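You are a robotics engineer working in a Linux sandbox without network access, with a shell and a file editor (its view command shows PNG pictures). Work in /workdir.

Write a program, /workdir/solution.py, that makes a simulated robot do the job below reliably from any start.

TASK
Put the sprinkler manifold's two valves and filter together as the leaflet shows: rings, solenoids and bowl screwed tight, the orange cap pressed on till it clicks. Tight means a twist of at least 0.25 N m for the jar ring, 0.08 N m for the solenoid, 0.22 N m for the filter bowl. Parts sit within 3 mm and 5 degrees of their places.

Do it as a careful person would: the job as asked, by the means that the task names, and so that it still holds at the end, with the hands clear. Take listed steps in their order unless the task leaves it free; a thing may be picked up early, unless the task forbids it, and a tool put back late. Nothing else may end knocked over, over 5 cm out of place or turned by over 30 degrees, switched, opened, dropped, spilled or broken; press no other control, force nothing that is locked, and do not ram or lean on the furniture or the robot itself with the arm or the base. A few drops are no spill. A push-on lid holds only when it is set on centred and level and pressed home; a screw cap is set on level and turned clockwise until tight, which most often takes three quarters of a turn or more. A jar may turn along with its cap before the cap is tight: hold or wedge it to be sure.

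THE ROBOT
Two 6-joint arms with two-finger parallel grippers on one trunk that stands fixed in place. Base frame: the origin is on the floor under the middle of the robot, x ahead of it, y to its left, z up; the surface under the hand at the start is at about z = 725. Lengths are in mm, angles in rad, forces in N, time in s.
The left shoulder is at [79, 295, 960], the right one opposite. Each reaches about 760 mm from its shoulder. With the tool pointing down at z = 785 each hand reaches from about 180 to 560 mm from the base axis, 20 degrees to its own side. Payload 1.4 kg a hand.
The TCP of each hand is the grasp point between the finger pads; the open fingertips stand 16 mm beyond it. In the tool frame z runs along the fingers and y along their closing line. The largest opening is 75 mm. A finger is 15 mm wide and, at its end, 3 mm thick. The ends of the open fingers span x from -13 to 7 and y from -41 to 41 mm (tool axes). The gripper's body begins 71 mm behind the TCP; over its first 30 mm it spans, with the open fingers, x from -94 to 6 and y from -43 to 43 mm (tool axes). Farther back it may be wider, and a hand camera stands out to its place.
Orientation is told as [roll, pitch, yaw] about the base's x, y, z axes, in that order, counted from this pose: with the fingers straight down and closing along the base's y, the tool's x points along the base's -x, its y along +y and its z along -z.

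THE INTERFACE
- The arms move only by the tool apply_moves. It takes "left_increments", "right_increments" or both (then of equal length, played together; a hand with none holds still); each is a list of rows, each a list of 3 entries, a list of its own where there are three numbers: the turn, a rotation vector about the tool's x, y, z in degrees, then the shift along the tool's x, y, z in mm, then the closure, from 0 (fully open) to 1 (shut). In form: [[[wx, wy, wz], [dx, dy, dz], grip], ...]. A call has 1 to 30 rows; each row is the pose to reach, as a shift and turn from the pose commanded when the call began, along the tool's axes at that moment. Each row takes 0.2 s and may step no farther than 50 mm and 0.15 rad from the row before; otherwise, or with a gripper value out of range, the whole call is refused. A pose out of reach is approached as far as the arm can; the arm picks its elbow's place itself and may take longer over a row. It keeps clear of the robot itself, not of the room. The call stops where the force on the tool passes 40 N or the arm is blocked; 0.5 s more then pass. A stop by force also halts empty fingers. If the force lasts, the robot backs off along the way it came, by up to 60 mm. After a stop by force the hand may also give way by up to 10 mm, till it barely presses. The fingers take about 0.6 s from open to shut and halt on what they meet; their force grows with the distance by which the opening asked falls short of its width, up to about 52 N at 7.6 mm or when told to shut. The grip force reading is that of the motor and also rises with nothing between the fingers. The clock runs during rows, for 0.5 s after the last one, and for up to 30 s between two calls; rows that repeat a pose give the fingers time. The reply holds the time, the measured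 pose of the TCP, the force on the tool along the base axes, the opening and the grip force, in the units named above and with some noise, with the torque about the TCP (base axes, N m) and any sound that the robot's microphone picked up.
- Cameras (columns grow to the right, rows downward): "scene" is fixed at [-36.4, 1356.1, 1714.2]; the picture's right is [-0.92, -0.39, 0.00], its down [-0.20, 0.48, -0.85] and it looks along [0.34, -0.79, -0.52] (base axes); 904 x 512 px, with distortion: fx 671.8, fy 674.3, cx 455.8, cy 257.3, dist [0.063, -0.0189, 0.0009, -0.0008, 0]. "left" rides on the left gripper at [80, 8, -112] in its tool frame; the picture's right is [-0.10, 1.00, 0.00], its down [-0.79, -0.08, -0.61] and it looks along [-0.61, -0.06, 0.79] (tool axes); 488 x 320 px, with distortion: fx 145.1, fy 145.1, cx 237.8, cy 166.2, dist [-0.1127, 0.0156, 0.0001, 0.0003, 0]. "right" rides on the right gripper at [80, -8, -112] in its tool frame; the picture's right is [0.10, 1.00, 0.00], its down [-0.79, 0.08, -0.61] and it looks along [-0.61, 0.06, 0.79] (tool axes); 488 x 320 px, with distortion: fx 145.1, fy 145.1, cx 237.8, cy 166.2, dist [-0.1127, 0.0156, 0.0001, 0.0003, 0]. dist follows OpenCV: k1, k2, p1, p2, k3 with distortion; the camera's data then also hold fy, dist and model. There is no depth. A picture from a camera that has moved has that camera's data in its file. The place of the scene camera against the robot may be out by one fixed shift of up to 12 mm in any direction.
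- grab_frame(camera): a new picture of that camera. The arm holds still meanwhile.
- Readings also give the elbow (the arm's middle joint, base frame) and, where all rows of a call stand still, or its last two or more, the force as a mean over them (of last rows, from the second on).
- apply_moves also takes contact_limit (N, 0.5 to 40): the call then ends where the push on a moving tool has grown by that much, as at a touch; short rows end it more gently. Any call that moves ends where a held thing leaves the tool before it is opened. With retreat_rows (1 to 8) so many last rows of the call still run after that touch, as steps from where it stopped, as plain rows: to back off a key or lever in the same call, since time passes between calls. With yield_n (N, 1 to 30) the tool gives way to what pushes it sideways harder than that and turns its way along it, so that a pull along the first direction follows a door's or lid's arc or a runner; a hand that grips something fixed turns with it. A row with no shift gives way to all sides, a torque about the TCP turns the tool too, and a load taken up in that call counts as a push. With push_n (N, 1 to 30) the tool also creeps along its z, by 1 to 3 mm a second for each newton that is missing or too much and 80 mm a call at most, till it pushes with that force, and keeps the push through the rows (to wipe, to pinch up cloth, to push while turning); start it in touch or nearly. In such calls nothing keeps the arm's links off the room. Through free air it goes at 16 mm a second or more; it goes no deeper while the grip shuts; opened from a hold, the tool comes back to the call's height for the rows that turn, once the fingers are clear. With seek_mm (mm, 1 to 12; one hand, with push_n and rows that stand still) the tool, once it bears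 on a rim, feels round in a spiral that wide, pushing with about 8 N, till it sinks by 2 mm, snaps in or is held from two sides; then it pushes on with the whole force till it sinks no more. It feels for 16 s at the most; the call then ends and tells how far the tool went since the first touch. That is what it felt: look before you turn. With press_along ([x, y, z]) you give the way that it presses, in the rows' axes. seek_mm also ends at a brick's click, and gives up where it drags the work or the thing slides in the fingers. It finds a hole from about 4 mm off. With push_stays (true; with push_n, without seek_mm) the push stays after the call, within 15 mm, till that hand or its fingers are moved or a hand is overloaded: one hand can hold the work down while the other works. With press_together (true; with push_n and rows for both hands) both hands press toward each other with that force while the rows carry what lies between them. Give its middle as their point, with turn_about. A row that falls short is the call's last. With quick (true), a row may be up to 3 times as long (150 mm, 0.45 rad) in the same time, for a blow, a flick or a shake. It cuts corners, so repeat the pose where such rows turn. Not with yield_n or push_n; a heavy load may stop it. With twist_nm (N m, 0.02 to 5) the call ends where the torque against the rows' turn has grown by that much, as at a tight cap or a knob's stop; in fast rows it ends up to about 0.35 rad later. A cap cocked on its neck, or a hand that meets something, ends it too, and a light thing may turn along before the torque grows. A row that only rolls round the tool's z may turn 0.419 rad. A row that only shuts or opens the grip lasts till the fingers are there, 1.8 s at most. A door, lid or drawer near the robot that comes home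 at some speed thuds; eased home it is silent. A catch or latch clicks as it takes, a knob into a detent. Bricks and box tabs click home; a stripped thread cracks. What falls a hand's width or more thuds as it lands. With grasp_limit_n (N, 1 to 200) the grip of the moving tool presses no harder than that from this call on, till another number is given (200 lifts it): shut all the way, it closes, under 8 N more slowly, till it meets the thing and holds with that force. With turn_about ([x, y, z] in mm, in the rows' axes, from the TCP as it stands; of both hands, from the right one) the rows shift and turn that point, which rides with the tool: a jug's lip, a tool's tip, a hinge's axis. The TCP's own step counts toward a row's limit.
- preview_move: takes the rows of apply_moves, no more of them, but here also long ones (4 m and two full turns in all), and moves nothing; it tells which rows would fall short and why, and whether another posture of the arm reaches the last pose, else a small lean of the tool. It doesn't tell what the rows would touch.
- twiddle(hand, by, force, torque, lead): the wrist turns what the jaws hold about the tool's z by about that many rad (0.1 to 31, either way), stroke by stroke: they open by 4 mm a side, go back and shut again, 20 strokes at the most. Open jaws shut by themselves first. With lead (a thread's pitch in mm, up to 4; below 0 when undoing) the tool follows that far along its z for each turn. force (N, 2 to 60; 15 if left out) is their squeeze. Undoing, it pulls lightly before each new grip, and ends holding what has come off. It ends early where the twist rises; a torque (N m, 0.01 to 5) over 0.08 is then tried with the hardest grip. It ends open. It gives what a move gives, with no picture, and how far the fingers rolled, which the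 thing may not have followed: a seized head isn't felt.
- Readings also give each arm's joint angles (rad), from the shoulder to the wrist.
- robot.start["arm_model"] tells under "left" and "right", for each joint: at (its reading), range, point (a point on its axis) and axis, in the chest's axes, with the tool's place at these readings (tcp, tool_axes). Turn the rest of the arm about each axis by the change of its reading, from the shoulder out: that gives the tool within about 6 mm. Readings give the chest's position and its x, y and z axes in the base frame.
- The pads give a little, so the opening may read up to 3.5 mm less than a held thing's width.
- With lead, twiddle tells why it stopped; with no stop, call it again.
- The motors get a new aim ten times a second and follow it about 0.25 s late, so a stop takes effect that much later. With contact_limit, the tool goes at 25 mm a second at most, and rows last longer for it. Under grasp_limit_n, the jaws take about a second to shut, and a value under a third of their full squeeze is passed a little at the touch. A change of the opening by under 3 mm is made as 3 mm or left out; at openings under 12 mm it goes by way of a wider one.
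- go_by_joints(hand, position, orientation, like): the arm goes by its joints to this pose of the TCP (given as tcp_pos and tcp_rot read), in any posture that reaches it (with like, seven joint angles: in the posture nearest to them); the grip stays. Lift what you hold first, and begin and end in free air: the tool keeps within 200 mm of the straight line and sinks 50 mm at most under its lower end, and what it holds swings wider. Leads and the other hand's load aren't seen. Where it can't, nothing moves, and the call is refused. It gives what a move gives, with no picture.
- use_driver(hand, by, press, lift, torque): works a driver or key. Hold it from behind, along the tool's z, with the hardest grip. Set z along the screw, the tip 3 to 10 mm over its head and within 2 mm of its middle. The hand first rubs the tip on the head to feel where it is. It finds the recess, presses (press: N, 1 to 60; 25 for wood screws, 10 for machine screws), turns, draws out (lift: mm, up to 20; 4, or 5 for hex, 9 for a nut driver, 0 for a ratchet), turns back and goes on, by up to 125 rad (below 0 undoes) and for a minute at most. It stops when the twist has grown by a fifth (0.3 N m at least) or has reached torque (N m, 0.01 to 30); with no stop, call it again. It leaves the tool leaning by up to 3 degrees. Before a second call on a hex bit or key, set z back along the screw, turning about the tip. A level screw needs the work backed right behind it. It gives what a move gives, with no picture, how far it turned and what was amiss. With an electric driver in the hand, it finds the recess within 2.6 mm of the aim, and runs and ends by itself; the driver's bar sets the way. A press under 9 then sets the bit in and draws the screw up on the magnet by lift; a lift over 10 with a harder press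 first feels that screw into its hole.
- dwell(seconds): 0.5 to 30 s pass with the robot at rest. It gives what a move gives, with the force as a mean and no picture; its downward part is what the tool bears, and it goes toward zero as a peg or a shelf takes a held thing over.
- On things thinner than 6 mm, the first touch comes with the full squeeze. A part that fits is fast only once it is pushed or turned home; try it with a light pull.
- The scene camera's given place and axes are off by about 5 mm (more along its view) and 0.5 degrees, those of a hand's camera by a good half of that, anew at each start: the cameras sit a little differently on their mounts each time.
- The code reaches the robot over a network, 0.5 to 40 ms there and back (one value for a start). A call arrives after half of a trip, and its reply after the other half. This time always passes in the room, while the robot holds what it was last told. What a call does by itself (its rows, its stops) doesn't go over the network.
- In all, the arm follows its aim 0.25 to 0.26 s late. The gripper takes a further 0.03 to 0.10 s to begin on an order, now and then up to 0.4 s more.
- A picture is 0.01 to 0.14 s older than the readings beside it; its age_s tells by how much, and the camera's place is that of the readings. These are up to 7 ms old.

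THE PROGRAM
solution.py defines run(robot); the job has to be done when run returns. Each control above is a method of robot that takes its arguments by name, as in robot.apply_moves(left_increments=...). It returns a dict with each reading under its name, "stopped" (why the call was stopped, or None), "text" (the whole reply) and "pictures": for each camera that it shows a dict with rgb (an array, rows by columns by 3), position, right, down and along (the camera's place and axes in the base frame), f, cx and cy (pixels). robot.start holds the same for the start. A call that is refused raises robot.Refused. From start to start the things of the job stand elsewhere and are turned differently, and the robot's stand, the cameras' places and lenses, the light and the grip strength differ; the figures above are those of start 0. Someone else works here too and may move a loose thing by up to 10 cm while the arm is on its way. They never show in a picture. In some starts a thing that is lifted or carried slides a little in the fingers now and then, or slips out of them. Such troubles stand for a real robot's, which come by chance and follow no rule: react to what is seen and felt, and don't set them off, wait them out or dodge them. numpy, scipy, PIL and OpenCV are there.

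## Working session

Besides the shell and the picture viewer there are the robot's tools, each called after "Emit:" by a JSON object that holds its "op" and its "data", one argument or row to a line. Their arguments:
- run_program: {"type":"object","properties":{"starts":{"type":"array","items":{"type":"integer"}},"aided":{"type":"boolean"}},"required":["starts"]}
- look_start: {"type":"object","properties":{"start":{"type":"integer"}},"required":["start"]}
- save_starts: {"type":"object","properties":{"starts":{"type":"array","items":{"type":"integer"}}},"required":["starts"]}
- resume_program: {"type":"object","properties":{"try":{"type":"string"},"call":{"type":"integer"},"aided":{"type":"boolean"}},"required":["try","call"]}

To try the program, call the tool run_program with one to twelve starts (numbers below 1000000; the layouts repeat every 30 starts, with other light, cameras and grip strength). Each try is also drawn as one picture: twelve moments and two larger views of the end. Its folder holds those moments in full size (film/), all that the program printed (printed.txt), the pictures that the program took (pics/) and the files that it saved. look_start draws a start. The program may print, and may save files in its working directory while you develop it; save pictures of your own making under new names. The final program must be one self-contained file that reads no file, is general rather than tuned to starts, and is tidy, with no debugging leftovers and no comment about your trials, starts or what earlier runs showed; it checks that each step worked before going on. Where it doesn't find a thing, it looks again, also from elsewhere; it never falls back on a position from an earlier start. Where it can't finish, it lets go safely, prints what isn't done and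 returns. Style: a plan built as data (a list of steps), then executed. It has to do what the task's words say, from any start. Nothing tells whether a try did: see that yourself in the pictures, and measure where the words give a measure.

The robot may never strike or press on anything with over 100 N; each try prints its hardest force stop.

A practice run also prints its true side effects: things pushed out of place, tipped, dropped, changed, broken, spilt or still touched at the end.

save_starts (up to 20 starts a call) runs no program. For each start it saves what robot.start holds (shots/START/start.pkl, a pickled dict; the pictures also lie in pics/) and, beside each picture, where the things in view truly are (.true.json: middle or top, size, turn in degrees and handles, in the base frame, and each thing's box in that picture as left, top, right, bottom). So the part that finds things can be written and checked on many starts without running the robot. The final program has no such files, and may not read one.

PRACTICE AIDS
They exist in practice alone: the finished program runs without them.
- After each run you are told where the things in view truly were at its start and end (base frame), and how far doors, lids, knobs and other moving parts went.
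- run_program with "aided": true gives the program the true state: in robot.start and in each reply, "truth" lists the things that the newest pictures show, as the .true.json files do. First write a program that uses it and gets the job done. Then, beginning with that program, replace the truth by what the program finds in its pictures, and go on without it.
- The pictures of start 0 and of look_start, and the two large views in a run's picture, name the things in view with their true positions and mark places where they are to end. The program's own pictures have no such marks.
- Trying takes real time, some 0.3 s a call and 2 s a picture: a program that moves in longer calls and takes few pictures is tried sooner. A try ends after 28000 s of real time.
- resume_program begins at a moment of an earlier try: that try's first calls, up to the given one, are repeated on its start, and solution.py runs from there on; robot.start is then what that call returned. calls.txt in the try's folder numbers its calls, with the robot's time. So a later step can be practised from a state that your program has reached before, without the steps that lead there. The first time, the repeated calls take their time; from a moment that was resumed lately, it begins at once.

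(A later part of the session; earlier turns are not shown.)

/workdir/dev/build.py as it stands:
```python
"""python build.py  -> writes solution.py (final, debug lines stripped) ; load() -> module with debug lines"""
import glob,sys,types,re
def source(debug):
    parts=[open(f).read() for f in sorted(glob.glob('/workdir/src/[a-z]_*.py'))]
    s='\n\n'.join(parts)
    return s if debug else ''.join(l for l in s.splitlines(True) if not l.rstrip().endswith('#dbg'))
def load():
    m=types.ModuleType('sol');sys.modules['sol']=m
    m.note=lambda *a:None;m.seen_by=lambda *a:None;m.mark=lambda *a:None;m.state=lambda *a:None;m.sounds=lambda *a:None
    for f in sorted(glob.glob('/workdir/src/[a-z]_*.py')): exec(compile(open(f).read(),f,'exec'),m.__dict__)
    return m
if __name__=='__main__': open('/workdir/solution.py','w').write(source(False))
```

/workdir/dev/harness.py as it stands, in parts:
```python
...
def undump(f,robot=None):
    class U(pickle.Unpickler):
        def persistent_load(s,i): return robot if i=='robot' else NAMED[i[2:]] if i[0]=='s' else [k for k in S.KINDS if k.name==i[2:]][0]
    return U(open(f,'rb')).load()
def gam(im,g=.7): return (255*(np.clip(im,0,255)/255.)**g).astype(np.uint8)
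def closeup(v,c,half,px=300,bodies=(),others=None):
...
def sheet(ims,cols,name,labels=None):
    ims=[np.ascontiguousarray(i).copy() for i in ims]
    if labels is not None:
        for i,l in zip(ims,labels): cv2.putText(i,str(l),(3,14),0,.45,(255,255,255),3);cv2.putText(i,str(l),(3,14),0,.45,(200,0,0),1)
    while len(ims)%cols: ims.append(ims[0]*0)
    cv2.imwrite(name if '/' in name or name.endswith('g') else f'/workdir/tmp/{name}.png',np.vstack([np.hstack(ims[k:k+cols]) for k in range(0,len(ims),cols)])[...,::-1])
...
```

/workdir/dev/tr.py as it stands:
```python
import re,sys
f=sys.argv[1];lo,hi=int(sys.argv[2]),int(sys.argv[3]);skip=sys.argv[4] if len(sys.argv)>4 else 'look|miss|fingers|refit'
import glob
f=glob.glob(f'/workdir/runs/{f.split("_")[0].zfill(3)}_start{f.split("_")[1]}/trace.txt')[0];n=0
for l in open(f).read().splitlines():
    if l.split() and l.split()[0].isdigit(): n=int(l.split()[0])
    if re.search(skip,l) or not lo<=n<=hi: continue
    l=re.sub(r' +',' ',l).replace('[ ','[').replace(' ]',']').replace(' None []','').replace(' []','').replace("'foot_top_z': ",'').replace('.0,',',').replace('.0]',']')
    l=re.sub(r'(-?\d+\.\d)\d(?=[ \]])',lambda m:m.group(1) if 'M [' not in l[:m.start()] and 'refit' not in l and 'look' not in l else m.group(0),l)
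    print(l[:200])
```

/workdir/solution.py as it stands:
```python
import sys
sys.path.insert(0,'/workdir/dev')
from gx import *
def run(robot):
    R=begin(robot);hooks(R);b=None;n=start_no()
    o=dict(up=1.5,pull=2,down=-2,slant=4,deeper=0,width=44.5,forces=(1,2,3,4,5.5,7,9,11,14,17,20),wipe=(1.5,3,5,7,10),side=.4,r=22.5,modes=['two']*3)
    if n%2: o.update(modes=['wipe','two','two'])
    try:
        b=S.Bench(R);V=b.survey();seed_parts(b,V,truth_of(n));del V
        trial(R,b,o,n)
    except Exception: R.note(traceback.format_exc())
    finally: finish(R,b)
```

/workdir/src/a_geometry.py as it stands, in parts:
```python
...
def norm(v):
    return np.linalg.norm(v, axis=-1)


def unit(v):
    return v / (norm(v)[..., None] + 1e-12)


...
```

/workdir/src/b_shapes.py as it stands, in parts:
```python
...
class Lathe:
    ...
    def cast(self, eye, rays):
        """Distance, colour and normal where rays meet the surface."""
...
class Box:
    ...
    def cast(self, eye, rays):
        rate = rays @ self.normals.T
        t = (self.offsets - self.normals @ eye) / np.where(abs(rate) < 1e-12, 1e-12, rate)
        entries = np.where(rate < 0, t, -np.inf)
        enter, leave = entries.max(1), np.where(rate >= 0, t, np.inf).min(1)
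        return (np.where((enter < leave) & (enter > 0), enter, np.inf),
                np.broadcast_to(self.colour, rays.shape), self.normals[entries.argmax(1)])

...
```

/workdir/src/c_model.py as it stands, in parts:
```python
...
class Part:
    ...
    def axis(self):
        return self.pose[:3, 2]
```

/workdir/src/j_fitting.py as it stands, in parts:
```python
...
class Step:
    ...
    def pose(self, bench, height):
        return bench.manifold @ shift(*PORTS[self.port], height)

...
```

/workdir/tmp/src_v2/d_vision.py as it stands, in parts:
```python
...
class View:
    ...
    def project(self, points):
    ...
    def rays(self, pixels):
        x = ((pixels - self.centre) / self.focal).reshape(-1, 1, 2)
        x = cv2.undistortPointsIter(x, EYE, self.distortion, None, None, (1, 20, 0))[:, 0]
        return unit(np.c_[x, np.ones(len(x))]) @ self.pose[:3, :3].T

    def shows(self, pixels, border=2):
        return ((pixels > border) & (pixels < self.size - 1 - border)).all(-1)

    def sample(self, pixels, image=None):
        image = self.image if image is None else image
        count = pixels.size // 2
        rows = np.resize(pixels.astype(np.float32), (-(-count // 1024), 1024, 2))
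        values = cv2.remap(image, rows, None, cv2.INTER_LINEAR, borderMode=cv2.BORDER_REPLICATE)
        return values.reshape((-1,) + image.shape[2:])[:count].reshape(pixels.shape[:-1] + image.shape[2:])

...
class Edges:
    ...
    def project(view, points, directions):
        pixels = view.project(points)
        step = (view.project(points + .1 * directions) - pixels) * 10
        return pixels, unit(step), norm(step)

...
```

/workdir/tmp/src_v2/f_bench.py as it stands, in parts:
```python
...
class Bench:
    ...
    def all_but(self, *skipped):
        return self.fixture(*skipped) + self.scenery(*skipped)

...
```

```bash
cd /workdir; grep -E ' X |Error|Trouble' runs/019_start*/trace.txt | grep -v -E 'hooked|level' | sed 's/runs.019_start//; s/.trace.txt//'
```

```text
0:88 X released (2,1,1)t5
0:98 X two left along 1.0 tilt 30.0 44.1 (2,1,1)t5
0:110 X    1N[0,1,4.4](2,1,1)t5 2N[-0,0,4.4](2,1,1)t5 3N[-0,0,4.3](2,1,1)t5 4N[-0,0,3.5](2,0,1)t6 5.5N[0,0,2.8](2,0,1)t5 7N[-0,-0,2.0](2,0,1)t5 9N[-0,-0,1.5](2,0,1)t5 11N[-0,0,1.3](2,0,1)t6 14N[-1,0,0.0](2,0,1)t7 17N[-1,-0,-0.7](2,0,1)t7 20N[4,-0,-5.1](2,0,-3)t22
0:114 X after two (1,0,-3)t22
0:153 X released (-2,1,8)t3
0:163 X two left along 0.98 tilt 30.0 44.8 (-2,1,7)t1
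0:175 X    1N[-0,0,6.5](-2,1,6)t1 2N[-0,0,6.2](-2,1,6)t2 3N[-0,-0,5.5](-1,1,6)t3 4N[-0,1,5.4](-1,1,6)t3 5.5N[-0,0,2.3](-2,1,3)t13 7N[-0,1,1.8](-1,1,3)t13 9N[-1,1,1.6](-1,1,3)t13 11N[-1,0,1.1](-1,1,3)t14 14N[-1,1,0.0](-1,1,2)t14 17N[-1,1,-1.0](-1,1,2)t14 20N[-1,1,-1.8](-1,1,2)t14
0:179 X after two (-1,1,2)t14
0:    raise Trouble("the arm was stopped on its way")
0:sol.Trouble: the arm was stopped on its way
10:81 X released (0,1,1)t6
10:91 X two left along 1.0 tilt 35.0 44.1 (0,1,1)t6
10:103 X    1N[0,1,4.4](0,1,1)t6 2N[-0,1,4.0](0,1,1)t6 3N[-1,-1,3.2](0,1,1)t6 4N[-0,0,3.3](0,1,1)t5 5.5N[-0,1,2.9](0,1,1)t5 7N[-0,-1,0.3](0,1,0)t1 9N[0,0,0.0](0,1,0)t0 11N[-0,0,-0.6](0,1,0)t1 14N[-1,-1,-1.3](0,1,0)t1 17N[-0,-0,-4.9](0,1,-3)t10 20N[0,-1,-6.6](1,1,-4)t14
10:107 X after two (1,1,-4)t15
10:    raise Trouble(f"no way to take the {part.kind.name}")
10:sol.Trouble: no way to take the gasket
15:85 X released (2,0,2)t4
15:94 X wipe right along 0.98 tilt 35.0 0.0 (2,0,2)t4
15:100 X    1.5N[-1,0,4.7](2,0,2)t4 3N[-1,1,4.4](2,0,2)t4 5N[-2,2,3.8](2,0,2)t4 7N[-2,2,3.2](2,0,2)t4 10N[-3,2,2.3](2,0,2)t4
15:104 X after wipe (1,0,2)t3
15:118 X two right along 0.98 tilt 35.0 45.1 (1,0,2)t3
15:129 X    1N[-1,0,2.7](1,0,2)t3 2N[-1,0,2.9](1,0,2)t3 3N[1,-1,1.9](1,0,2)t4 4N[-2,-1,-1.6](2,-2,0)t19 5.5N[-3,-2,-4.1](2,-2,0)t19 7N[-2,-4,-5.8](2,-2,0)t19 9N[-3,-3,-8.8](3,-2,0)t26 11N[-2,-3,-10.5](3,-2,0)t28 14N[1,-2,-14.6](3,-2,0)t29 17N[1,-1,-15.7](3,-2,0)t29
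15:133 X after two (1,-2,0)t29
15:185 X released (1,-1,1)t7
15:195 X wipe left along 0.99 tilt 25.0 0.0 (1,-1,1)t5
15:201 X    1.5N[0,1,3.2](1,-1,0)t1 3N[1,1,2.6](1,0,0)t3 5N[1,2,1.2](1,0,0)t4 7N[1,3,-0.9](1,0,0)t10 10N[1,4,-2.9](1,0,0)t15
15:205 X after wipe (1,0,0)t15
15:244 X released (0,0,1)t4
15:254 X wipe left along 1.0 tilt 25.0 0.0 (0,0,1)t3
15:260 X    1.5N[-0,-2,5.4](0,0,1)t2 3N[-1,-3,4.4](0,0,1)t1 5N[-2,-4,2.6](0,0,1)t3 7N[-2,-4,1.3](-1,-1,1)t6 10N[-11,-7,-3.8](-1,-1,1)t6
15:264 X after wipe (-1,-1,1)t6
15:275 X two left along 1.0 tilt 30.0 44.8 (-1,-1,1)t6
15:287 X    1N[0,0,2.2](0,-1,0)t0 2N[-0,0,1.8](0,-1,0)t0 3N[-1,-0,1.7](0,-1,0)t0 4N[-1,-1,1.4](0,-1,0)t0 5.5N[-2,-1,1.1](0,-1,-1)t0 7N[-1,0,0.5](0,-1,-1)t0 9N[-2,-0,-1.0](0,-1,-1)t1 11N[-2,-0,-2.2](0,-1,-2)t5 14N[-2,-1,-4.2](0,-1,-4)t11 17N[-2,0,-5.0](0,-1,-4)t12 20N[-2,-0,-9.8](0,-1,-9)t5
15:291 X after two (0,-1,-9)t5
15:303 X two right along 0.98 tilt 40.0 45.1 (0,-1,-9)t5
15:315 X    1N[-0,-1,-3.6](0,-1,-9)t4 2N[-0,-1,-3.7](0,-1,-9)t4 3N[-1,-2,-5.8](0,-1,-9)t4 4N[-1,-1,-6.4](0,0,-9)t3 5.5N[-1,-1,-7.6](0,0,-9)t3 7N[-1,-1,-8.8](0,0,-9)t2 9N[-1,-1,-10.0](0,0,-10)t2 11N[-1,-1,-10.8](0,0,-10)t2 14N[-1,-1,-11.8](0,0,-10)t3 17N[-1,-1,-14.4](0,0,-12)t0 20N[-1,-2,-15.6](1,0,-12)t0
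15:319 X after two (1,0,-12)t0
2:88 X released (0,0,0)t8
2:98 X two right along 1.0 tilt 30.0 44.8 (0,0,0)t7
2:110 X    1N[-0,1,4.2](0,0,0)t4 2N[0,0,3.2](0,0,0)t4 3N[-0,-1,2.0](0,0,-1)t2 4N[-1,0,0.5](0,0,-1)t3 5.5N[-1,-1,-0.9](-1,0,-2)t5 7N[-2,0,-2.2](-1,0,-2)t9 9N[-2,-1,-4.9](-1,0,-3)t13 11N[-2,-1,-5.8](-1,0,-3)t13 14N[-2,-0,-8.9](0,0,-4)t18 17N[-2,-1,-10.0](0,0,-4)t18 20N[-2,-1,-10.9](0,0,-4)t18
2:114 X after two (0,0,-4)t18
2:    raise Trouble(f"no way to take the {part.kind.name}")
2:sol.Trouble: no way to take the gasket
24:83 X released (-1,-1,3)t10
24:93 X two left along 0.98 tilt 30.0 44.7 (-1,1,1)t4
24:105 X    1N[0,0,3.4](0,1,1)t4 2N[0,0,3.4](0,1,1)t4 3N[-0,-0,3.3](0,1,1)t4 4N[-0,-0,2.9](0,1,1)t4 5.5N[-0,-0,2.4](0,1,1)t4 7N[-0,0,1.4](0,0,0)t1 9N[-0,-0,-1.9](0,0,-3)t6 11N[-0,-1,-3.7](0,0,-5)t11 14N[-0,0,-4.6](0,0,-6)t12 17N[-1,-0,-5.8](0,0,-6)t13 20N[-1,-0,-8.9](0,0,-9)t8
24:109 X after two (0,0,-9)t6
24:123 X two left along 0.95 tilt 40.0 44.7 (0,0,-9)t6
24:135 X    1N[-1,1,-4.1](0,0,-9)t6 2N[-0,0,-4.7](0,0,-9)t6 3N[0,-0,-6.4](0,0,-10)t4 4N[0,0,-7.2](0,0,-10)t3 5.5N[0,1,-7.8](0,0,-10)t2 7N[0,1,-8.5](0,0,-10)t2 9N[-0,0,-8.9](0,0,-10)t2 11N[-1,1,-9.9](0,0,-10)t3 14N[-1,1,-11.4](0,0,-11)t1 17N[-1,1,-13.1](0,0,-12)t0 20N[-1,0,-13.8](0,0,-12)t0
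24:139 X after two (0,0,-12)t0
29:83 X released (0,1,1)t5
29:    raise Trouble("no clear way for the arm")
29:sol.Trouble: no clear way for the arm
3:85 X released (-1,0,1)t6
3:93 X wipe right along 0.98 tilt 35.0 0.0 (-1,0,1)t6
3:99 X    1.5N[-1,1,1.4](0,0,0)t2 3N[-2,1,0.8](0,0,0)t2 5N[-3,2,-0.8](0,0,0)t6 7N[-6,3,-3.5](-1,0,0)t12 10N[-15,0,-13.8](-1,1,-1)t19
3:103 X after wipe (0,0,-1)t18
3:    raise Trouble("the arm was stopped on its way")
3:sol.Trouble: the arm was stopped on its way
4:84 X released (0,0,1)t8
4:94 X two right along 0.98 tilt 30.0 44.0 (0,0,1)t8
4:106 X    1N[-0,-0,3.3](0,0,0)t3 2N[0,-1,2.2](0,0,0)t2 3N[-1,-0,2.5](0,0,0)t2 4N[-1,-1,1.5](0,0,0)t1 5.5N[-1,1,0.9](0,0,0)t1 7N[-1,-0,-1.7](0,0,-3)t11 9N[-1,-0,-2.2](0,0,-3)t11 11N[-1,0,-2.9](0,0,-4)t11 14N[-1,-1,-4.3](0,0,-4)t13 17N[-1,-0,-5.5](0,0,-4)t13 20N[-1,-1,-6.4](0,0,-4)t13
4:110 X after two (0,0,-4)t13
4:125 X two left along 1.0 tilt 40.0 44.0 (0,0,-4)t10
4:137 X    1N[0,1,0.8](0,0,-3)t4 2N[-0,0,-0.3](0,0,-2)t2 3N[-0,0,-0.3](0,0,-2)t2 4N[-0,1,-0.6](0,0,-2)t2 5.5N[0,1,-1.0](0,0,-2)t2 7N[-1,0,-1.9](0,0,-2)t3 9N[-0,1,-2.7](1,0,-3)t2 11N[2,-1,-4.5](0,0,-4)t7 14N[3,0,-7.1](0,0,-7)t7 17N[-0,1,-9.4](0,0,-9)t7 20N[-0,2,-11.1](0,0,-9)t7
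4:141 X after two (0,0,-9)t7
4:155 X two right along 1.0 tilt 30.0 44.0 (0,0,-9)t7
4:167 X    1N[-1,-0,-4.0](0,0,-9)t7 2N[-1,0,-5.0](0,0,-9)t6 3N[-1,-1,-5.1](0,0,-9)t6 4N[-1,-1,-5.6](0,0,-9)t6 5.5N[-2,-0,-7.7](0,0,-10)t4 7N[-2,-0,-8.1](0,0,-10)t4 9N[-1,-0,-9.1](0,0,-11)t3 11N[-1,-2,-10.5](0,0,-11)t3 14N[-2,0,-12.2](0,0,-12)t0 17N[-1,-1,-13.1](0,0,-12)t0 20N[-2,-1,-13.9](0,0,-12)t0
4:171 X after two (0,0,-12)t0
7:86 X released (0,0,1)t7
7:96 X wipe left along 0.98 tilt 20.0 0.0 (0,0,1)t7
7:102 X    1.5N[0,1,4.0](0,0,0)t4 3N[0,1,3.6](0,0,0)t3 5N[1,3,1.8](1,0,0)t1 7N[1,4,0.0](1,0,0)t7 10N[-1,11,-4.8](1,0,0)t7
7:106 X after wipe (1,0,0)t7
7:117 X two left along 1.0 tilt 20.0 44.5 (1,0,0)t7
7:129 X    1N[-0,-1,2.0](1,0,-1)t1 2N[-0,-1,1.4](1,0,-1)t1 3N[-0,-1,1.1](1,0,-1)t1 4N[-0,-0,1.4](1,0,-1)t1 5.5N[-0,-0,1.1](1,0,-1)t1 7N[-0,0,0.8](1,0,-1)t1 9N[-0,-0,0.1](1,0,-1)t1 11N[-1,-0,-0.3](1,0,-1)t1 14N[-1,1,-1.4](1,0,-1)t1 17N[-1,1,-2.4](1,0,-2)t2 20N[-1,-0,-5.1](1,0,-5)t6
7:133 X after two (1,0,-5)t6
7:146 X two left along 0.93 tilt 25.0 44.5 (1,0,-5)t6
7:158 X    1N[-0,-1,-0.6](1,0,-5)t6 2N[-0,-1,-1.5](1,0,-5)t5 3N[0,-0,-1.5](1,0,-5)t5 4N[0,0,-2.9](1,0,-5)t4 5.5N[0,-0,-3.9](1,0,-6)t4 7N[1,1,-3.8](1,0,-6)t4 9N[-1,-1,-4.6](1,0,-6)t4 11N[-0,-1,-5.2](1,0,-6)t4 14N[-1,-1,-5.6](1,0,-6)t4 17N[-0,1,-8.7](1,0,-8)t8 20N[-1,-0,-9.8](1,0,-9)t7
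7:162 X after two (1,0,-9)t7
9:88 X released (0,1,1)t3
9:98 X wipe left along 1.0 tilt 20.0 0.0 (0,1,1)t3
9:104 X    1.5N[-1,-1,4.8](0,1,1)t3 3N[-1,-1,4.3](0,1,1)t3 5N[-1,-2,3.8](0,1,1)t3 7N[-1,-2,3.5](0,1,1)t3 10N[-1,-3,2.8](0,1,1)t3
9:108 X after wipe (0,-1,0)t13
9:122 X two left along 0.99 tilt 20.0 44.5 (0,-1,0)t13
9:134 X    1N[1,0,4.6](0,-1,0)t13 2N[-1,0,3.7](0,-1,0)t13 3N[-2,0,1.8](0,-1,0)t13 4N[0,0,3.0](0,-1,0)t13 5.5N[-2,1,-1.6](0,-1,0)t13 7N[-0,0,-0.5](0,-1,0)t13 9N[-0,1,-2.5](0,-1,0)t13 11N[-1,-0,-3.0](0,-1,0)t13 14N[-1,-0,-5.5](-1,-2,0)t19 17N[-2,-0,-7.4](-1,-2,0)t22 20N[-1,0,-9.4](-1,-2,0)t26
9:138 X after two (-1,-2,0)t26
9:172 X released (1,-1,1)t6
9:182 X wipe left along 0.98 tilt 20.0 0.4 (1,-1,1)t6
9:188 X    1.5N[0,0,2.3](1,-1,0)t0 3N[-0,0,2.1](1,-1,0)t0 5N[0,2,0.8](1,-1,0)t3 7N[0,3,0.3](1,-1,0)t3 10N[1,5,-3.3](0,-1,-1)t11
9:192 X after wipe (0,-1,-1)t11
9:207 X two left along 0.99 tilt 20.0 44.5 (0,-1,-1)t11
9:219 X    1N[-0,-0,3.4](0,-1,-2)t8 2N[-0,-1,3.5](0,-1,-2)t8 3N[-0,-0,2.9](0,-1,-2)t7 4N[-0,1,2.1](0,-1,-2)t7 5.5N[-1,0,0.9](0,-1,-3)t6 7N[-1,-1,-0.5](0,-1,-3)t4 9N[-1,-0,-1.5](0,-1,-3)t4 11N[-1,0,-2.0](0,-1,-3)t4 14N[-1,1,-2.9](0,-1,-3)t4 17N[-2,-0,-3.9](0,-1,-4)t6 20N[-1,0,-6.5](0,-1,-6)t8
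9:223 X after two (0,-1,-6)t8
9:237 X two left along 0.95 tilt 25.0 44.5 (0,-1,-6)t8
9:249 X    1N[0,0,-0.6](0,-1,-6)t8 2N[-0,-0,-0.9](0,-1,-6)t8 3N[1,-0,-2.9](0,-1,-6)t4 4N[1,1,-3.2](0,-1,-6)t4 5.5N[0,-0,-3.8](0,-1,-6)t3 7N[-0,-1,-4.9](0,-1,-7)t2 9N[0,-0,-5.4](0,-1,-7)t2 11N[0,-0,-5.8](0,-1,-7)t2 14N[-1,-2,-6.6](0,-1,-7)t2 17N[-0,-0,-8.3](0,-1,-8)t4 20N[-1,-0,-9.5](0,-1,-9)t2
9:253 X after two (0,-1,-9)t2
```

```bash
cd /workdir; grep -E ' X (hooked|level|released)' runs/019_start*/trace.txt | sed 's/runs.019_start//; s/.trace.txt//'; python dev/tr.py 19_0 120 152 'look|miss|worked'; python dev/tr.py 19_0 180 300 'look|miss|worked' | tail -22
```

```text
0:76 X hooked [-2.35 -1.42  1.2 ] (1,2,2)t14
0:79 X hooked [-0.93  0.67  0.25] (2,1,2)t12
0:82 X hooked [0.85 0.83 0.01] (1,0,1)t8
0:85 X level [ 0.31  0.5  -0.28] (1,0,1)t5
0:88 X released (2,1,1)t5
0:141 X hooked [-1.95  0.67  3.91] (2,3,11)t9
0:144 X hooked [-2.08  0.81  3.62] (2,3,10)t9
0:147 X hooked [-2.36  3.35  3.26] (2,3,10)t8
0:150 X level [ 0.41  0.49 -0.12] (-2,1,8)t3
0:153 X released (-2,1,8)t3
10:72 X hooked [-1.67 -0.46  1.18] (-3,1,3)t12
10:75 X hooked [0.08 0.19 0.25] (-1,1,2)t11
10:78 X level [-0.26  0.85 -0.76] (0,1,1)t6
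10:81 X released (0,1,1)t6
15:73 X hooked [-1.21 -1.04  3.3 ] (2,-1,4)t12
15:76 X hooked [-0.82 -0.95  2.47] (2,-1,3)t9
15:79 X hooked [-0.83 -1.1   2.49] (2,-1,3)t9
15:82 X level [-0.96 -1.98  1.28] (2,-1,2)t4
15:85 X released (2,0,2)t4
15:176 X hooked [-1.64  0.04  1.72] (-1,-3,3)t14
15:179 X hooked [ 0.54 -0.1   1.72] (0,-1,2)t14
15:182 X level [ 0.76 -0.88  0.15] (1,-1,1)t7
15:185 X released (1,-1,1)t7
15:235 X hooked [-1.1  -0.13  3.22] (1,1,3)t13
15:238 X hooked [-0.83  0.18  2.42] (1,0,3)t11
15:241 X level [-0.63  0.28  1.65] (0,0,1)t4
15:244 X released (0,0,1)t4
2:76 X hooked [-1.43  0.5   4.09] (0,1,4)t14
2:79 X hooked [-0.85  0.6   2.92] (0,1,3)t14
2:82 X hooked [-0.7   0.29  3.35] (0,0,3)t15
2:85 X level [ 0.05  0.52 -0.24] (0,0,0)t8
2:88 X released (0,0,0)t8
24:77 X hooked [ 0.43 -0.57  2.13] (-1,0,7)t15
24:80 X level [ 0.03 -0.25 -1.08] (-1,-1,3)t10
24:83 X released (-1,-1,3)t10
29:77 X hooked [-0.17 -0.21  3.34] (-1,0,4)t13
29:80 X level [-0.42  0.5  -0.15] (0,1,1)t5
29:83 X released (0,1,1)t5
3:73 X hooked [-1.29  0.77  2.41] (0,-2,3)t14
3:76 X hooked [-0.03 -1.41  3.1 ] (0,0,4)t14
3:79 X hooked [-0.   -1.11  3.44] (0,0,4)t15
3:82 X level [-0.1  -0.37 -0.14] (0,0,1)t7
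3:85 X released (-1,0,1)t6
4:75 X hooked [-1.2  -2.16  4.51] (2,-1,6)t13
4:78 X hooked [ 0.29 -0.31  0.32] (-1,0,2)t12
4:81 X level [-0.4   0.29  0.59] (0,0,1)t8
4:84 X released (0,0,1)t8
7:77 X hooked [-1.24 -0.21  1.84] (-1,-2,2)t11
7:80 X hooked [-0.11  0.05  1.51] (-1,-1,2)t11
7:83 X level [ 0.14  0.49 -0.09] (0,0,1)t7
7:86 X released (0,0,1)t7
9:76 X hooked [-2.06 -0.09  1.24] (-1,2,2)t9
9:79 X hooked [-1.81  0.12  1.03] (0,2,2)t9
9:82 X hooked [-1.76 -0.07  1.1 ] (0,1,2)t8
9:85 X level [-1.44  0.48  0.52] (0,1,1)t3
9:88 X released (0,1,1)t3
9:166 X hooked [-0.23 -0.49  1.32] (0,-2,2)t13
9:169 X level [ 0.15 -0.71  0.08] (1,-1,1)t6
9:172 X released (1,-1,1)t6
122 refit gasket 3 [0.26 0.04 -0.11 -0.07 0. 0.2] 0.39
126 shut 2.8 4.6 23.4
131 guide [-0.0 0.2 -0.8] 0.32
131 guide [-0.4 0.5 1.1] 0.31
131 refit gasket 2 [-2.31 0.62 0.04 -0.13 -0.73 -1.84] 0.5
131 refit gasket 2 [-1.77 -0.81 0.23 2.04 -1.34 -1.4] 0.4
131 refit gasket 2 [3.04 12.75 -2.91 -1.06 -0.45 -3.03] 0.4
131 refit gasket 2 [-5.99 -12.54 2.92 4.42 -2.23 -1.19] 0.4
131 hold [0.5 0.4 0.4 0.4] False
137 guide [-0.1 -0.0 -0.5] 0.34
137 guide [-0.4 0.4 0.6] 0.33
137 refit gasket 2 [-1.24 0.18 -0.02 0.08 -0.49 -0.89] 0.41
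137 refit gasket 2 [-1.24 0. 0.02 1.79 -1.04 -0.97] 0.43
137 refit gasket 2 [3.04 12.98 -2.48 -0.06 -0.58 -2.29] 0.46
137 refit gasket 2 [-5.52 -11.96 2.3 4.16 -1.82 -0.62] 0.43
137 hold [0.4 0.4 0.4 0.4] False
138 entry [0.6 2.0 57.7 3.6 10.7] lag [-2.5 -2.3 1.0] Fz 0.7
141 guide [0.0 0.0 0.2] 0.34
141 guide [-0.4 0.2 0.2] 0.27
141 refit gasket 2 [-0.49 -0.4 -0.05 0.44 -0.27 -0.07] 0.48
141 refit gasket 2 [-0.79 -1.38 0.21 2.98 -1. 0.28] 0.49
141 refit gasket 2 [4.21 12.44 -2.46 0.96 -0.53 -1.24] 0.51
141 refit gasket 2 [-5.15 -13.26 2.49 5.35 -1.75 0.58] 0.49
141 hold [0.4 0.4 0.5 0.4] False
141 X hooked [-1.9 0.6 3.9] (2,3,11)t9
144 guide [0.0 0.2 -0.0] 0.31
144 guide [-0.3 0.2 0.2] 0.26
144 refit gasket 2 [0.01 -0.4 -0.09 0.43 -0.24 0.36] 0.48
144 refit gasket 2 [-0.29 -1.04 0.13 2.77 -1.01 0.62] 0.5
144 refit gasket 2 [4.42 11.85 -2.41 0.7 -0.49 -0.63] 0.51
144 refit gasket 2 [-4.58 -13.09 2.5 5.11 -1.7 0.97] 0.51
144 hold [0.4 0.5 0.5 0.5] False
144 X hooked [-2.0 0.8 3.6] (2,3,10)t9
147 guide [0.0 0.3 -0.0] 0.33
147 guide [-0.4 0.1 -0.1] 0.24
147 refit gasket 2 [0.4 -0.53 -0.05 0.45 0.06 0.72] 0.48
147 refit gasket 2 [-0.04 -1.33 0.15 3.29 -1.11 1.15] 0.5
147 refit gasket 2 [4.68 11.5 -2.31 1.37 -0.67 -0.17] 0.53
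147 refit gasket 2 [-3.38 -12.64 2.28 5.79 -1.67 1.05] 0.59
147 hold [0.4 0.5 0.5 0.5] True
147 X hooked [-2.3 3.3 3.2] (2,3,10)t8
150 guide [0.0 0.0 0.9] 0.49
150 guide [-0.6 0.3 0.3] 0.27
150 refit gasket 2 [-0.83 -0.53 0.02 0.33 0.09 -0.98] 0.46
150 refit gasket 2 [-0.84 -1.41 0.14 0.68 0.07 -0.8] 0.5
150 refit gasket 2 [3.56 11.6 -0.96 -1.23 0.49 -2.88] 0.49
150 refit gasket 2 [-5.46 -14.58 1.23 2.94 -0.59 0.95] 0.47
150 hold [0.4 0.5 0.4 0.4] False
150 X level [0.4 0.4 -0.1] (-2,1,8)t3
199 TRUTH gasket [629, 138, 789] tilt 13 yaw -77.0 est-true [-0.3 -0.5 -0.5]
199 plan gasket [('left', 45, 5.3, [-0, -0, 1, 613.2, 142.1, 790])]
202 refit gasket 3 [-0.2 0.02 0.04 0.43 0.15 -0.36] 0.25
206 shut 6.3 4.6 34.3
208 stopped left stopped in row 5 (left hand): the held thing left the tool; the commanded pose is now the measured one
208 Traceback (most recent call last):
 File "solution.py", line 10, in run
 trial(R,b,o,n)
 ~~~~~^^^^^^^^^
 File "/workdir/dev/gx.py", line 55, in trial
 I=place(R,b,step,part,o);high=I.forward
 File "/workdir/dev/gx.py", line 14, in place
 I=S.Insertion(b,step,arm,leg.put);I.approach();slant=I.reachable(step.narrow.slant);up=o['up'];pull=o['pull']
 ~~~~~~~~~~^^
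 File "/workdir/src/j_fitting.py", line 107, in approach
 bench.travel(self.arm, self.tool(up, slant=slant))
 ~~~~~~~~~~~~^^^^^^^^^^^^^^^^^^^^^^^^^^^^^^^^^^^^^^
 File "/workdir/src/f_bench.py", line 218, in travel
 raise Trouble("the arm was stopped on its way")
sol.Trouble: the arm was stopped on its way

208 wall 435 robot 419 cpu 17
```

```bash
cd /workdir; python dev/tr.py 19_3 100 300 'miss|worked' | tail -25; python dev/tr.py 19_29 80 300 'miss|worked' | tail -22; tail -12 runs/019_start3/calls.txt | cut -c1-200
```

```text
106 look right share 0.49 fits 1 step [0.07 -0.04 0.08 1.38 -1.9 -0.71] man [0.05 0.2 -0.41]
108 look right share 0.46 fits 1 step [0.2 -0.12 0.22 -0.6 0.42 -0.36] man [0.04 0.26 -0.4]
108 TRUTH gasket [580, 36, 786] tilt 18 yaw -47.0 est-true [0.3 -0.1 -0.1]
108 plan gasket [('left', 30, 3.9, [-0, 0, 1, 572.2, 29.6, 790])]
112 look left share 0.53 fits 1 step [0.18 0.21 -0.24 -0.27 -1.64 0.12] man [0.03 0.26 -0.38]
112 refit gasket 3 [0.02 -0.12 0.04 0.07 0.08 -0.07] 0.57
115 shut 3.4 4.6 15.8
117 stopped left stopped in row 3 (left hand): the held thing left the tool; the commanded pose is now the measured one
117 Traceback (most recent call last):
 File "solution.py", line 10, in run
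 trial(R,b,o,n)
 ~~~~~^^^^^^^^^
 File "/workdir/dev/gx.py", line 55, in trial
 I=place(R,b,step,part,o);high=I.forward
 File "/workdir/dev/gx.py", line 14, in place
 I=S.Insertion(b,step,arm,leg.put);I.approach();slant=I.reachable(step.narrow.slant);up=o['up'];pull=o['pull']
 ~~~~~~~~~~^^
 File "/workdir/src/j_fitting.py", line 107, in approach
 bench.travel(self.arm, self.tool(up, slant=slant))
 ~~~~~~~~~~~~^^^^^^^^^^^^^^^^^^^^^^^^^^^^^^^^^^^^^^
 File "/workdir/src/f_bench.py", line 218, in travel
 raise Trouble("the arm was stopped on its way")
sol.Trouble: the arm was stopped on its way

117 wall 241 robot 229 cpu 12
83 look left share 0.52 fits 1 step [-0.01 -0.01 -0.01 -0.16 -0.04 -0.01] man [0. 0.58 0.04]
83 X released (0,1,1)t5
85 Traceback (most recent call last):
 File "solution.py", line 10, in run
 trial(R,b,o,n)
 ~~~~~^^^^^^^^^
 File "/workdir/dev/gx.py", line 57, in trial
 arm=seat(R,b,step,part,mode,o,high)
 File "/workdir/dev/gx.py", line 39, in seat
 S.come_near(b,arm,S.moved(tool,3*Z),0 if mode=='wipe' else o['width']);b.look(arm)
 ~~~~~~~~~~~^^^^^^^^^^^^^^^^^^^^^^^^^^^^^^^^^^^^^^^^^^^^^^^^^^^^^^^^^^^
 File "/workdir/src/i_skills.py", line 48, in come_near
 bench.travel(arm, clear_of(bench, arm, tool, [opening], 11))
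 ~~~~~~~~~~~~^^^^^^^^^^^^^^^^^^^^^^^^^^^^^^^^^^^^^^^^^^^^^^^^
 File "/workdir/src/f_bench.py", line 216, in travel
 path, room = self.route(arm, tool)
 ~~~~~~~~~~^^^^^^^^^^^
 File "/workdir/src/f_bench.py", line 210, in route
 raise Trouble("no clear way for the arm")
sol.Trouble: no clear way for the arm

85 wall 214 robot 203 cpu 10
106 143.8 s grab_frame
107 146.6 s apply_moves
108 146.6 s grab_frame
109 151.5 s apply_moves
110 152.6 s apply_moves
111 156.2 s apply_moves
112 156.2 s grab_frame
113 157.8 s apply_moves
114 159.7 s apply_moves
115 161.8 s apply_moves
116 163.3 s apply_moves
117 164.6 s apply_moves
```

```bash
cd /workdir/dev; ls -la ../runs/012_start0/*.pkl ../runs/013_start1/*.pkl ../runs/014_start24/*.pkl | awk '{print $5,$9}'; cat > sv.py <<'E'
from harness import *
import glob
def survey(i):
    f=[f for f in glob.glob(f'/workdir/runs/01[234]_start{i}/*survey.pkl')]
    o=undump(sorted(f)[-1]);return o
E
python - <<'E'
from sv import *
for i in (0,1,24):
    o=survey(i);print(type(o), o.keys() if isinstance(o,dict) else (len(o) if isinstance(o,(tuple,list)) else o.__dict__.keys()))
E
grep -n 'survey.pkl\|save(R,b,.survey' -r ../runs/012_start0/solution.py ../runs/013_start1/solution.py ../runs/014_start24/solution.py
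```

```text
3282872 ../runs/012_start0/ck_bonnet.pkl
3282915 ../runs/012_start0/ck_diaphragm.pkl
3282864 ../runs/012_start0/ck_jar
3282893 ../runs/012_start0/ck_spring.pkl
3282760 ../runs/012_start0/ck_survey.pkl
4362679 ../runs/012_start0/end.pkl
3252020 ../runs/012_start0/survey.pkl
3304544 ../runs/013_start1/ck_survey.pkl
3773741 ../runs/013_start1/end.pkl
3273804 ../runs/013_start1/survey.pkl
3205651 ../runs/014_start24/ck_filter
3205511 ../runs/014_start24/ck_gasket.pkl
3205374 ../runs/014_start24/ck_survey.pkl
5094794 ../runs/014_start24/end.pkl
3174518 ../runs/014_start24/survey.pkl
<class 'list'> 14
<class 'list'> 14
<class 'list'> 14
../runs/012_start0/solution.py:10:        b=S.Bench(R);V=b.survey();seed_parts(b,V,truth_of(n));save(R,b,'survey');dump(V,'survey.pkl');del V
../runs/013_start1/solution.py:8:        b=S.Bench(R);V=b.survey();seed_parts(b,V,truth_of(n));save(R,b,'survey');dump(V,'survey.pkl');del V
../runs/014_start24/solution.py:8:        b=S.Bench(R);V=b.survey();seed_parts(b,V,truth_of(n));save(R,b,'survey');dump(V,'survey.pkl');del V
```

```bash
cd /workdir/dev; cat > sv.py <<'E'
from harness import *
import glob
def survey(i):
    """the bench (with the parts fitted from the truth) and the survey's views"""
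    d=os.path.dirname(sorted(glob.glob(f'/workdir/runs/01[234]_start{i}/survey.pkl'))[-1])
    b=undump(d+'/ck_survey.pkl');V=undump(d+'/survey.pkl')
    for p in b.parts: p.views=[]
    return b,V
E
python - <<'E'
from sv import *
b,V=survey(4)
sheet([np.ascontiguousarray(gam(v.image)[::-1,::-1]) for v in V[:7]+V[9:14]],3,'sv4')
E
```

```text
(no output)
```

View /workdir/tmp/sv4.png

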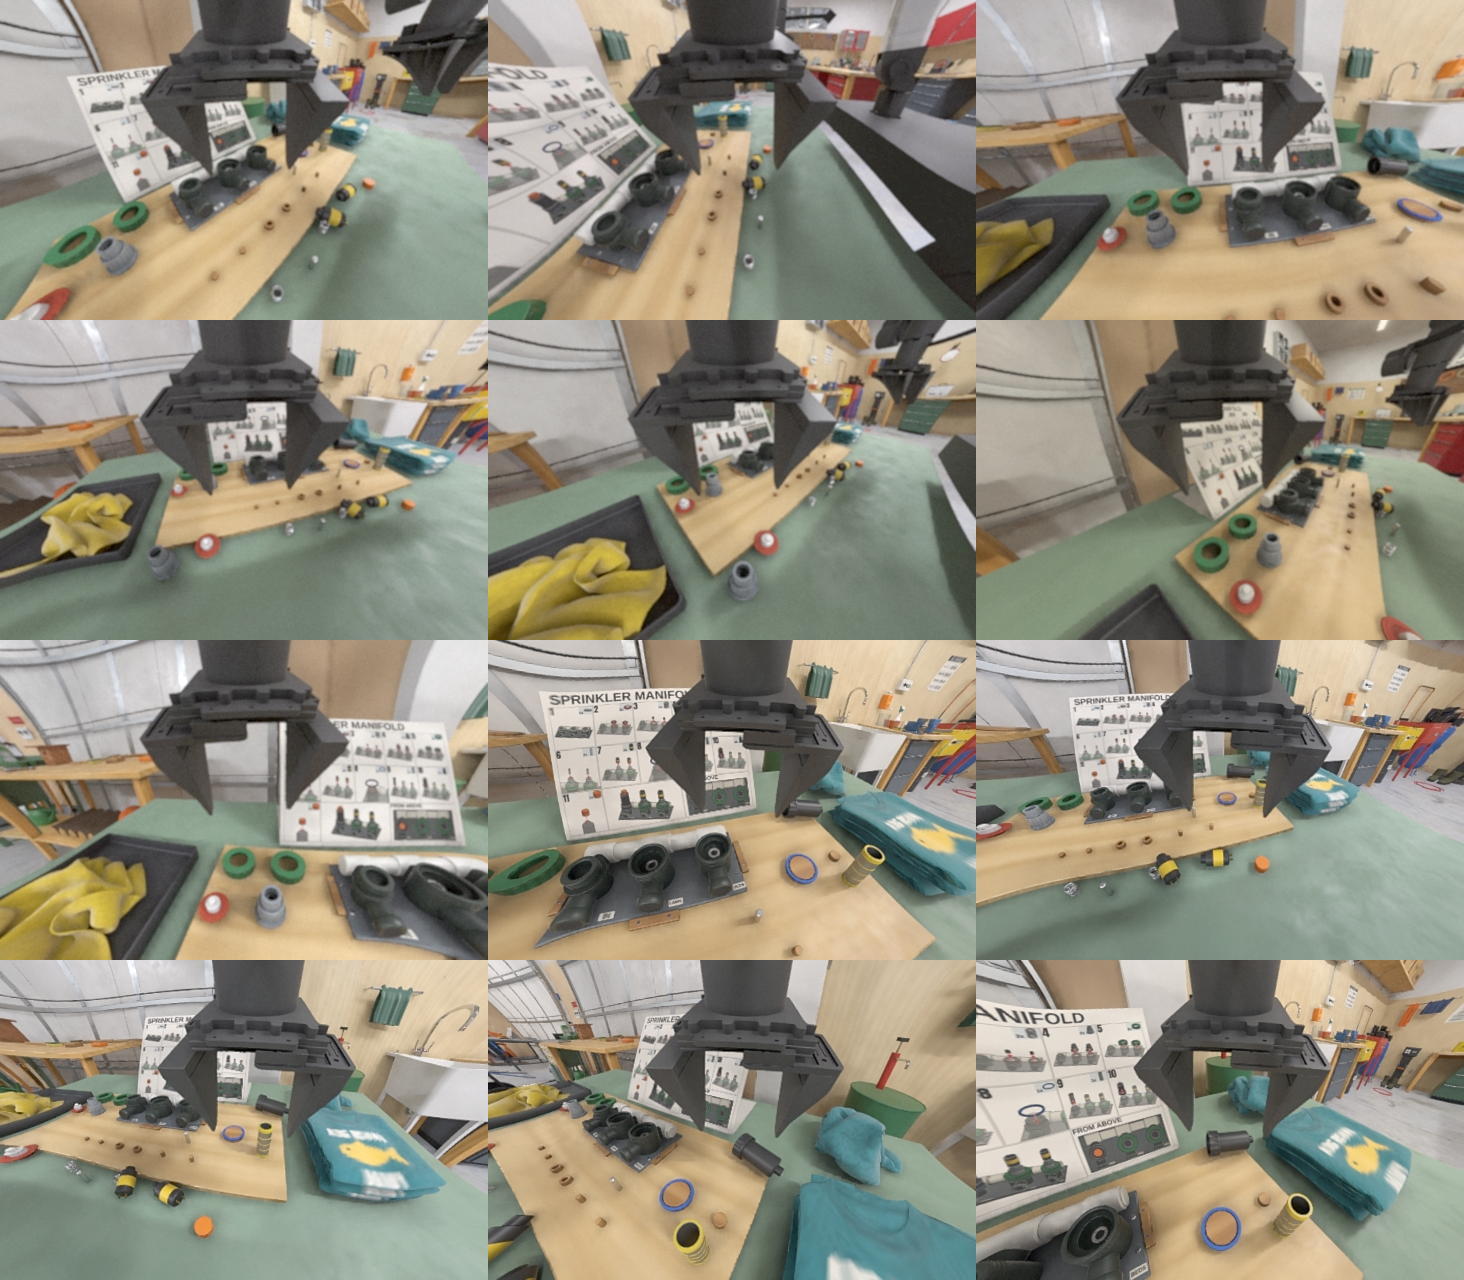

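```bash
cd /workdir/dev; python - <<'E'
from sv import *
ims=[];L=[]
for i in (3,4,8,25):
    b,V=survey(i)
    for p in b.parts:
        if p.kind in (S.SPRING,S.PLUNGER):
            vs=sorted([v for v in V if v.shows(v.project(p.middle),8) and S.cast(v.hands,v.eye,S.unit(p.middle-v.eye)[None])[2][0]<0],key=lambda v:S.norm(v.eye-p.middle))[:3]
            for v in vs: ims.append(closeup(v,p.middle,28,110));L.append(f'{i} {S.norm(v.eye-p.middle):.0f}')
sheet(ims,12,'cu',L)
E
```

```text
(no output)
```

View /workdir/tmp/cu.png

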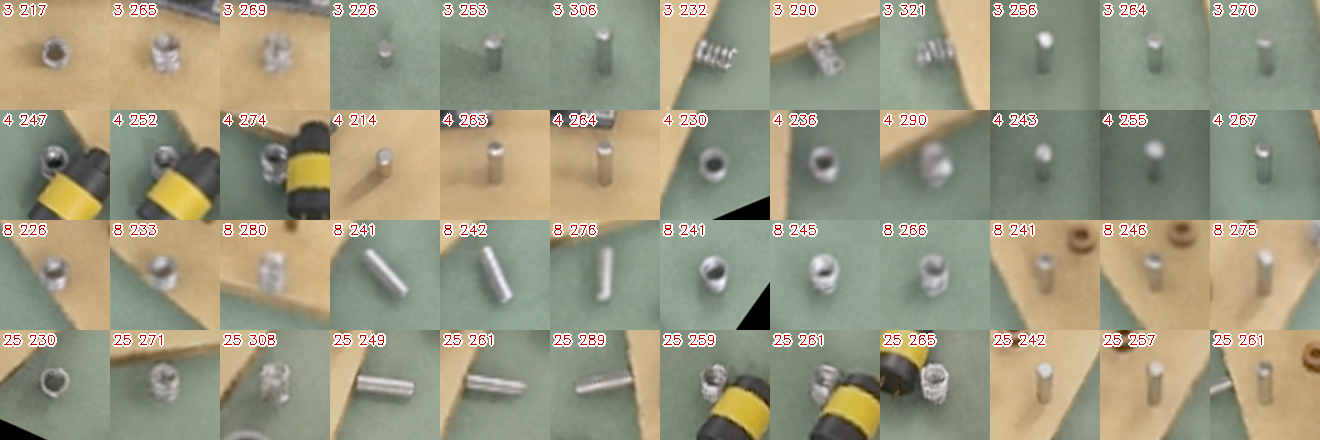

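```bash
cd /workdir/dev; python - <<'E'
from sv import *
from collections import defaultdict
D=defaultdict(list)
for i in range(0,30,2):
    b,V=survey(i)
    for v in V:
        for p in b.parts:
            if S.norm(v.eye-p.middle)>330 or not v.shows(v.project(p.middle),15): continue
            c=v.project(p.middle);r=p.kind.shape.radius*145/S.norm(v.eye-p.middle)*1.5
            px=c+np.random.uniform(-r,r,(300,2));rays=v.rays(px)
            _,_,o=S.cast([p.body]+b.all_but(p)+v.hands,v.eye,rays);k=o==0
            if k.sum()<3: continue
            t,col,n=p.kind.shape.cast((v.eye-p.pose[:3,3])@p.pose[:3,:3],rays[k]@p.pose[:3,:3])
            for cc,s in zip(np.nan_to_num(col,nan=-1),v.sample(px[k])): D[p.kind.name,tuple(cc.astype(int).tolist()),abs(p.axis[2])>.7].append(s)
for k in sorted(D):
    f=np.log(np.array(D[k])+12);l=f.mean(1);ch=f-l[:,None];m=np.median(f,0);
    if len(f)>150: print(k,len(f),'median',np.round(np.exp(m)-12),'light sd %.2f'%(np.diff(np.percentile(l,[16,84]))[0]/2),'chroma r68 %.3f r90 %.3f'%tuple(np.percentile(S.norm(ch-np.median(ch,0)),[68,90])))
E
```

```text
('bonnet', (14, 14, 14), np.True_) 546 median [35. 36. 38.] light sd 0.52 chroma r68 0.039 r90 0.069
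('bonnet', (50, 52, 55), np.True_) 747 median [47. 49. 53.] light sd 0.27 chroma r68 0.038 r90 0.064
('bonnet', (105, 108, 112), np.True_) 10498 median [94. 94. 93.] light sd 0.18 chroma r68 0.058 r90 0.140
('diaphragm', (165, 52, 42), np.True_) 8409 median [132.  57.  43.] light sd 0.15 chroma r68 0.142 r90 0.314
('diaphragm', (200, 200, 195), np.True_) 3709 median [172. 159. 154.] light sd 0.19 chroma r68 0.060 r90 0.152
('filter bowl', (36, 36, 36), np.False_) 1648 median [45. 43. 40.] light sd 0.27 chroma r68 0.073 r90 0.223
('filter bowl', (36, 36, 36), np.True_) 233 median [40. 35. 29.] light sd 0.50 chroma r68 0.166 r90 0.260
('filter screen', (50, 52, 55), np.True_) 525 median [33. 31. 22.] light sd 0.46 chroma r68 0.241 r90 0.455
('filter screen', (128, 122, 104), np.True_) 1965 median [101.  87.  58.] light sd 0.14 chroma r68 0.094 r90 0.169
('filter screen', (200, 165, 25), np.True_) 847 median [152. 130.  51.] light sd 0.24 chroma r68 0.233 r90 0.388
('gasket', (40, 75, 145), np.True_) 3773 median [ 63.  76. 118.] light sd 0.16 chroma r68 0.225 r90 0.321
('jar ring', (20, 45, 25), np.True_) 504 median [24. 38. 19.] light sd 0.27 chroma r68 0.173 r90 0.253
('jar ring', (42, 100, 55), np.True_) 6929 median [52. 91. 55.] light sd 0.19 chroma r68 0.114 r90 0.291
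('orange cap', (110, 45, 5), np.True_) 190 median [88. 33.  4.] light sd 0.31 chroma r68 0.280 r90 0.423
('orange cap', (205, 95, 25), np.True_) 8662 median [203. 108.  42.] light sd 0.22 chroma r68 0.172 r90 0.321
('plunger', (-1, -1, -1), np.False_) 249 median [131. 135. 132.] light sd 0.27 chroma r68 0.031 r90 0.052
('plunger', (-1, -1, -1), np.True_) 4241 median [116.  98.  73.] light sd 0.21 chroma r68 0.279 r90 0.330
('plunger', (165, 165, 162), np.True_) 1393 median [152. 144. 133.] light sd 0.23 chroma r68 0.087 r90 0.149
('solenoid', (36, 36, 36), np.False_) 6118 median [47. 44. 37.] light sd 0.30 chroma r68 0.160 r90 0.466
('solenoid', (200, 165, 25), np.False_) 3356 median [186. 154.  46.] light sd 0.19 chroma r68 0.223 r90 0.319
('spring', (165, 165, 162), np.False_) 1141 median [101. 105.  98.] light sd 0.27 chroma r68 0.054 r90 0.201
('spring', (165, 165, 162), np.True_) 15862 median [122. 121. 116.] light sd 0.25 chroma r68 0.054 r90 0.120
```

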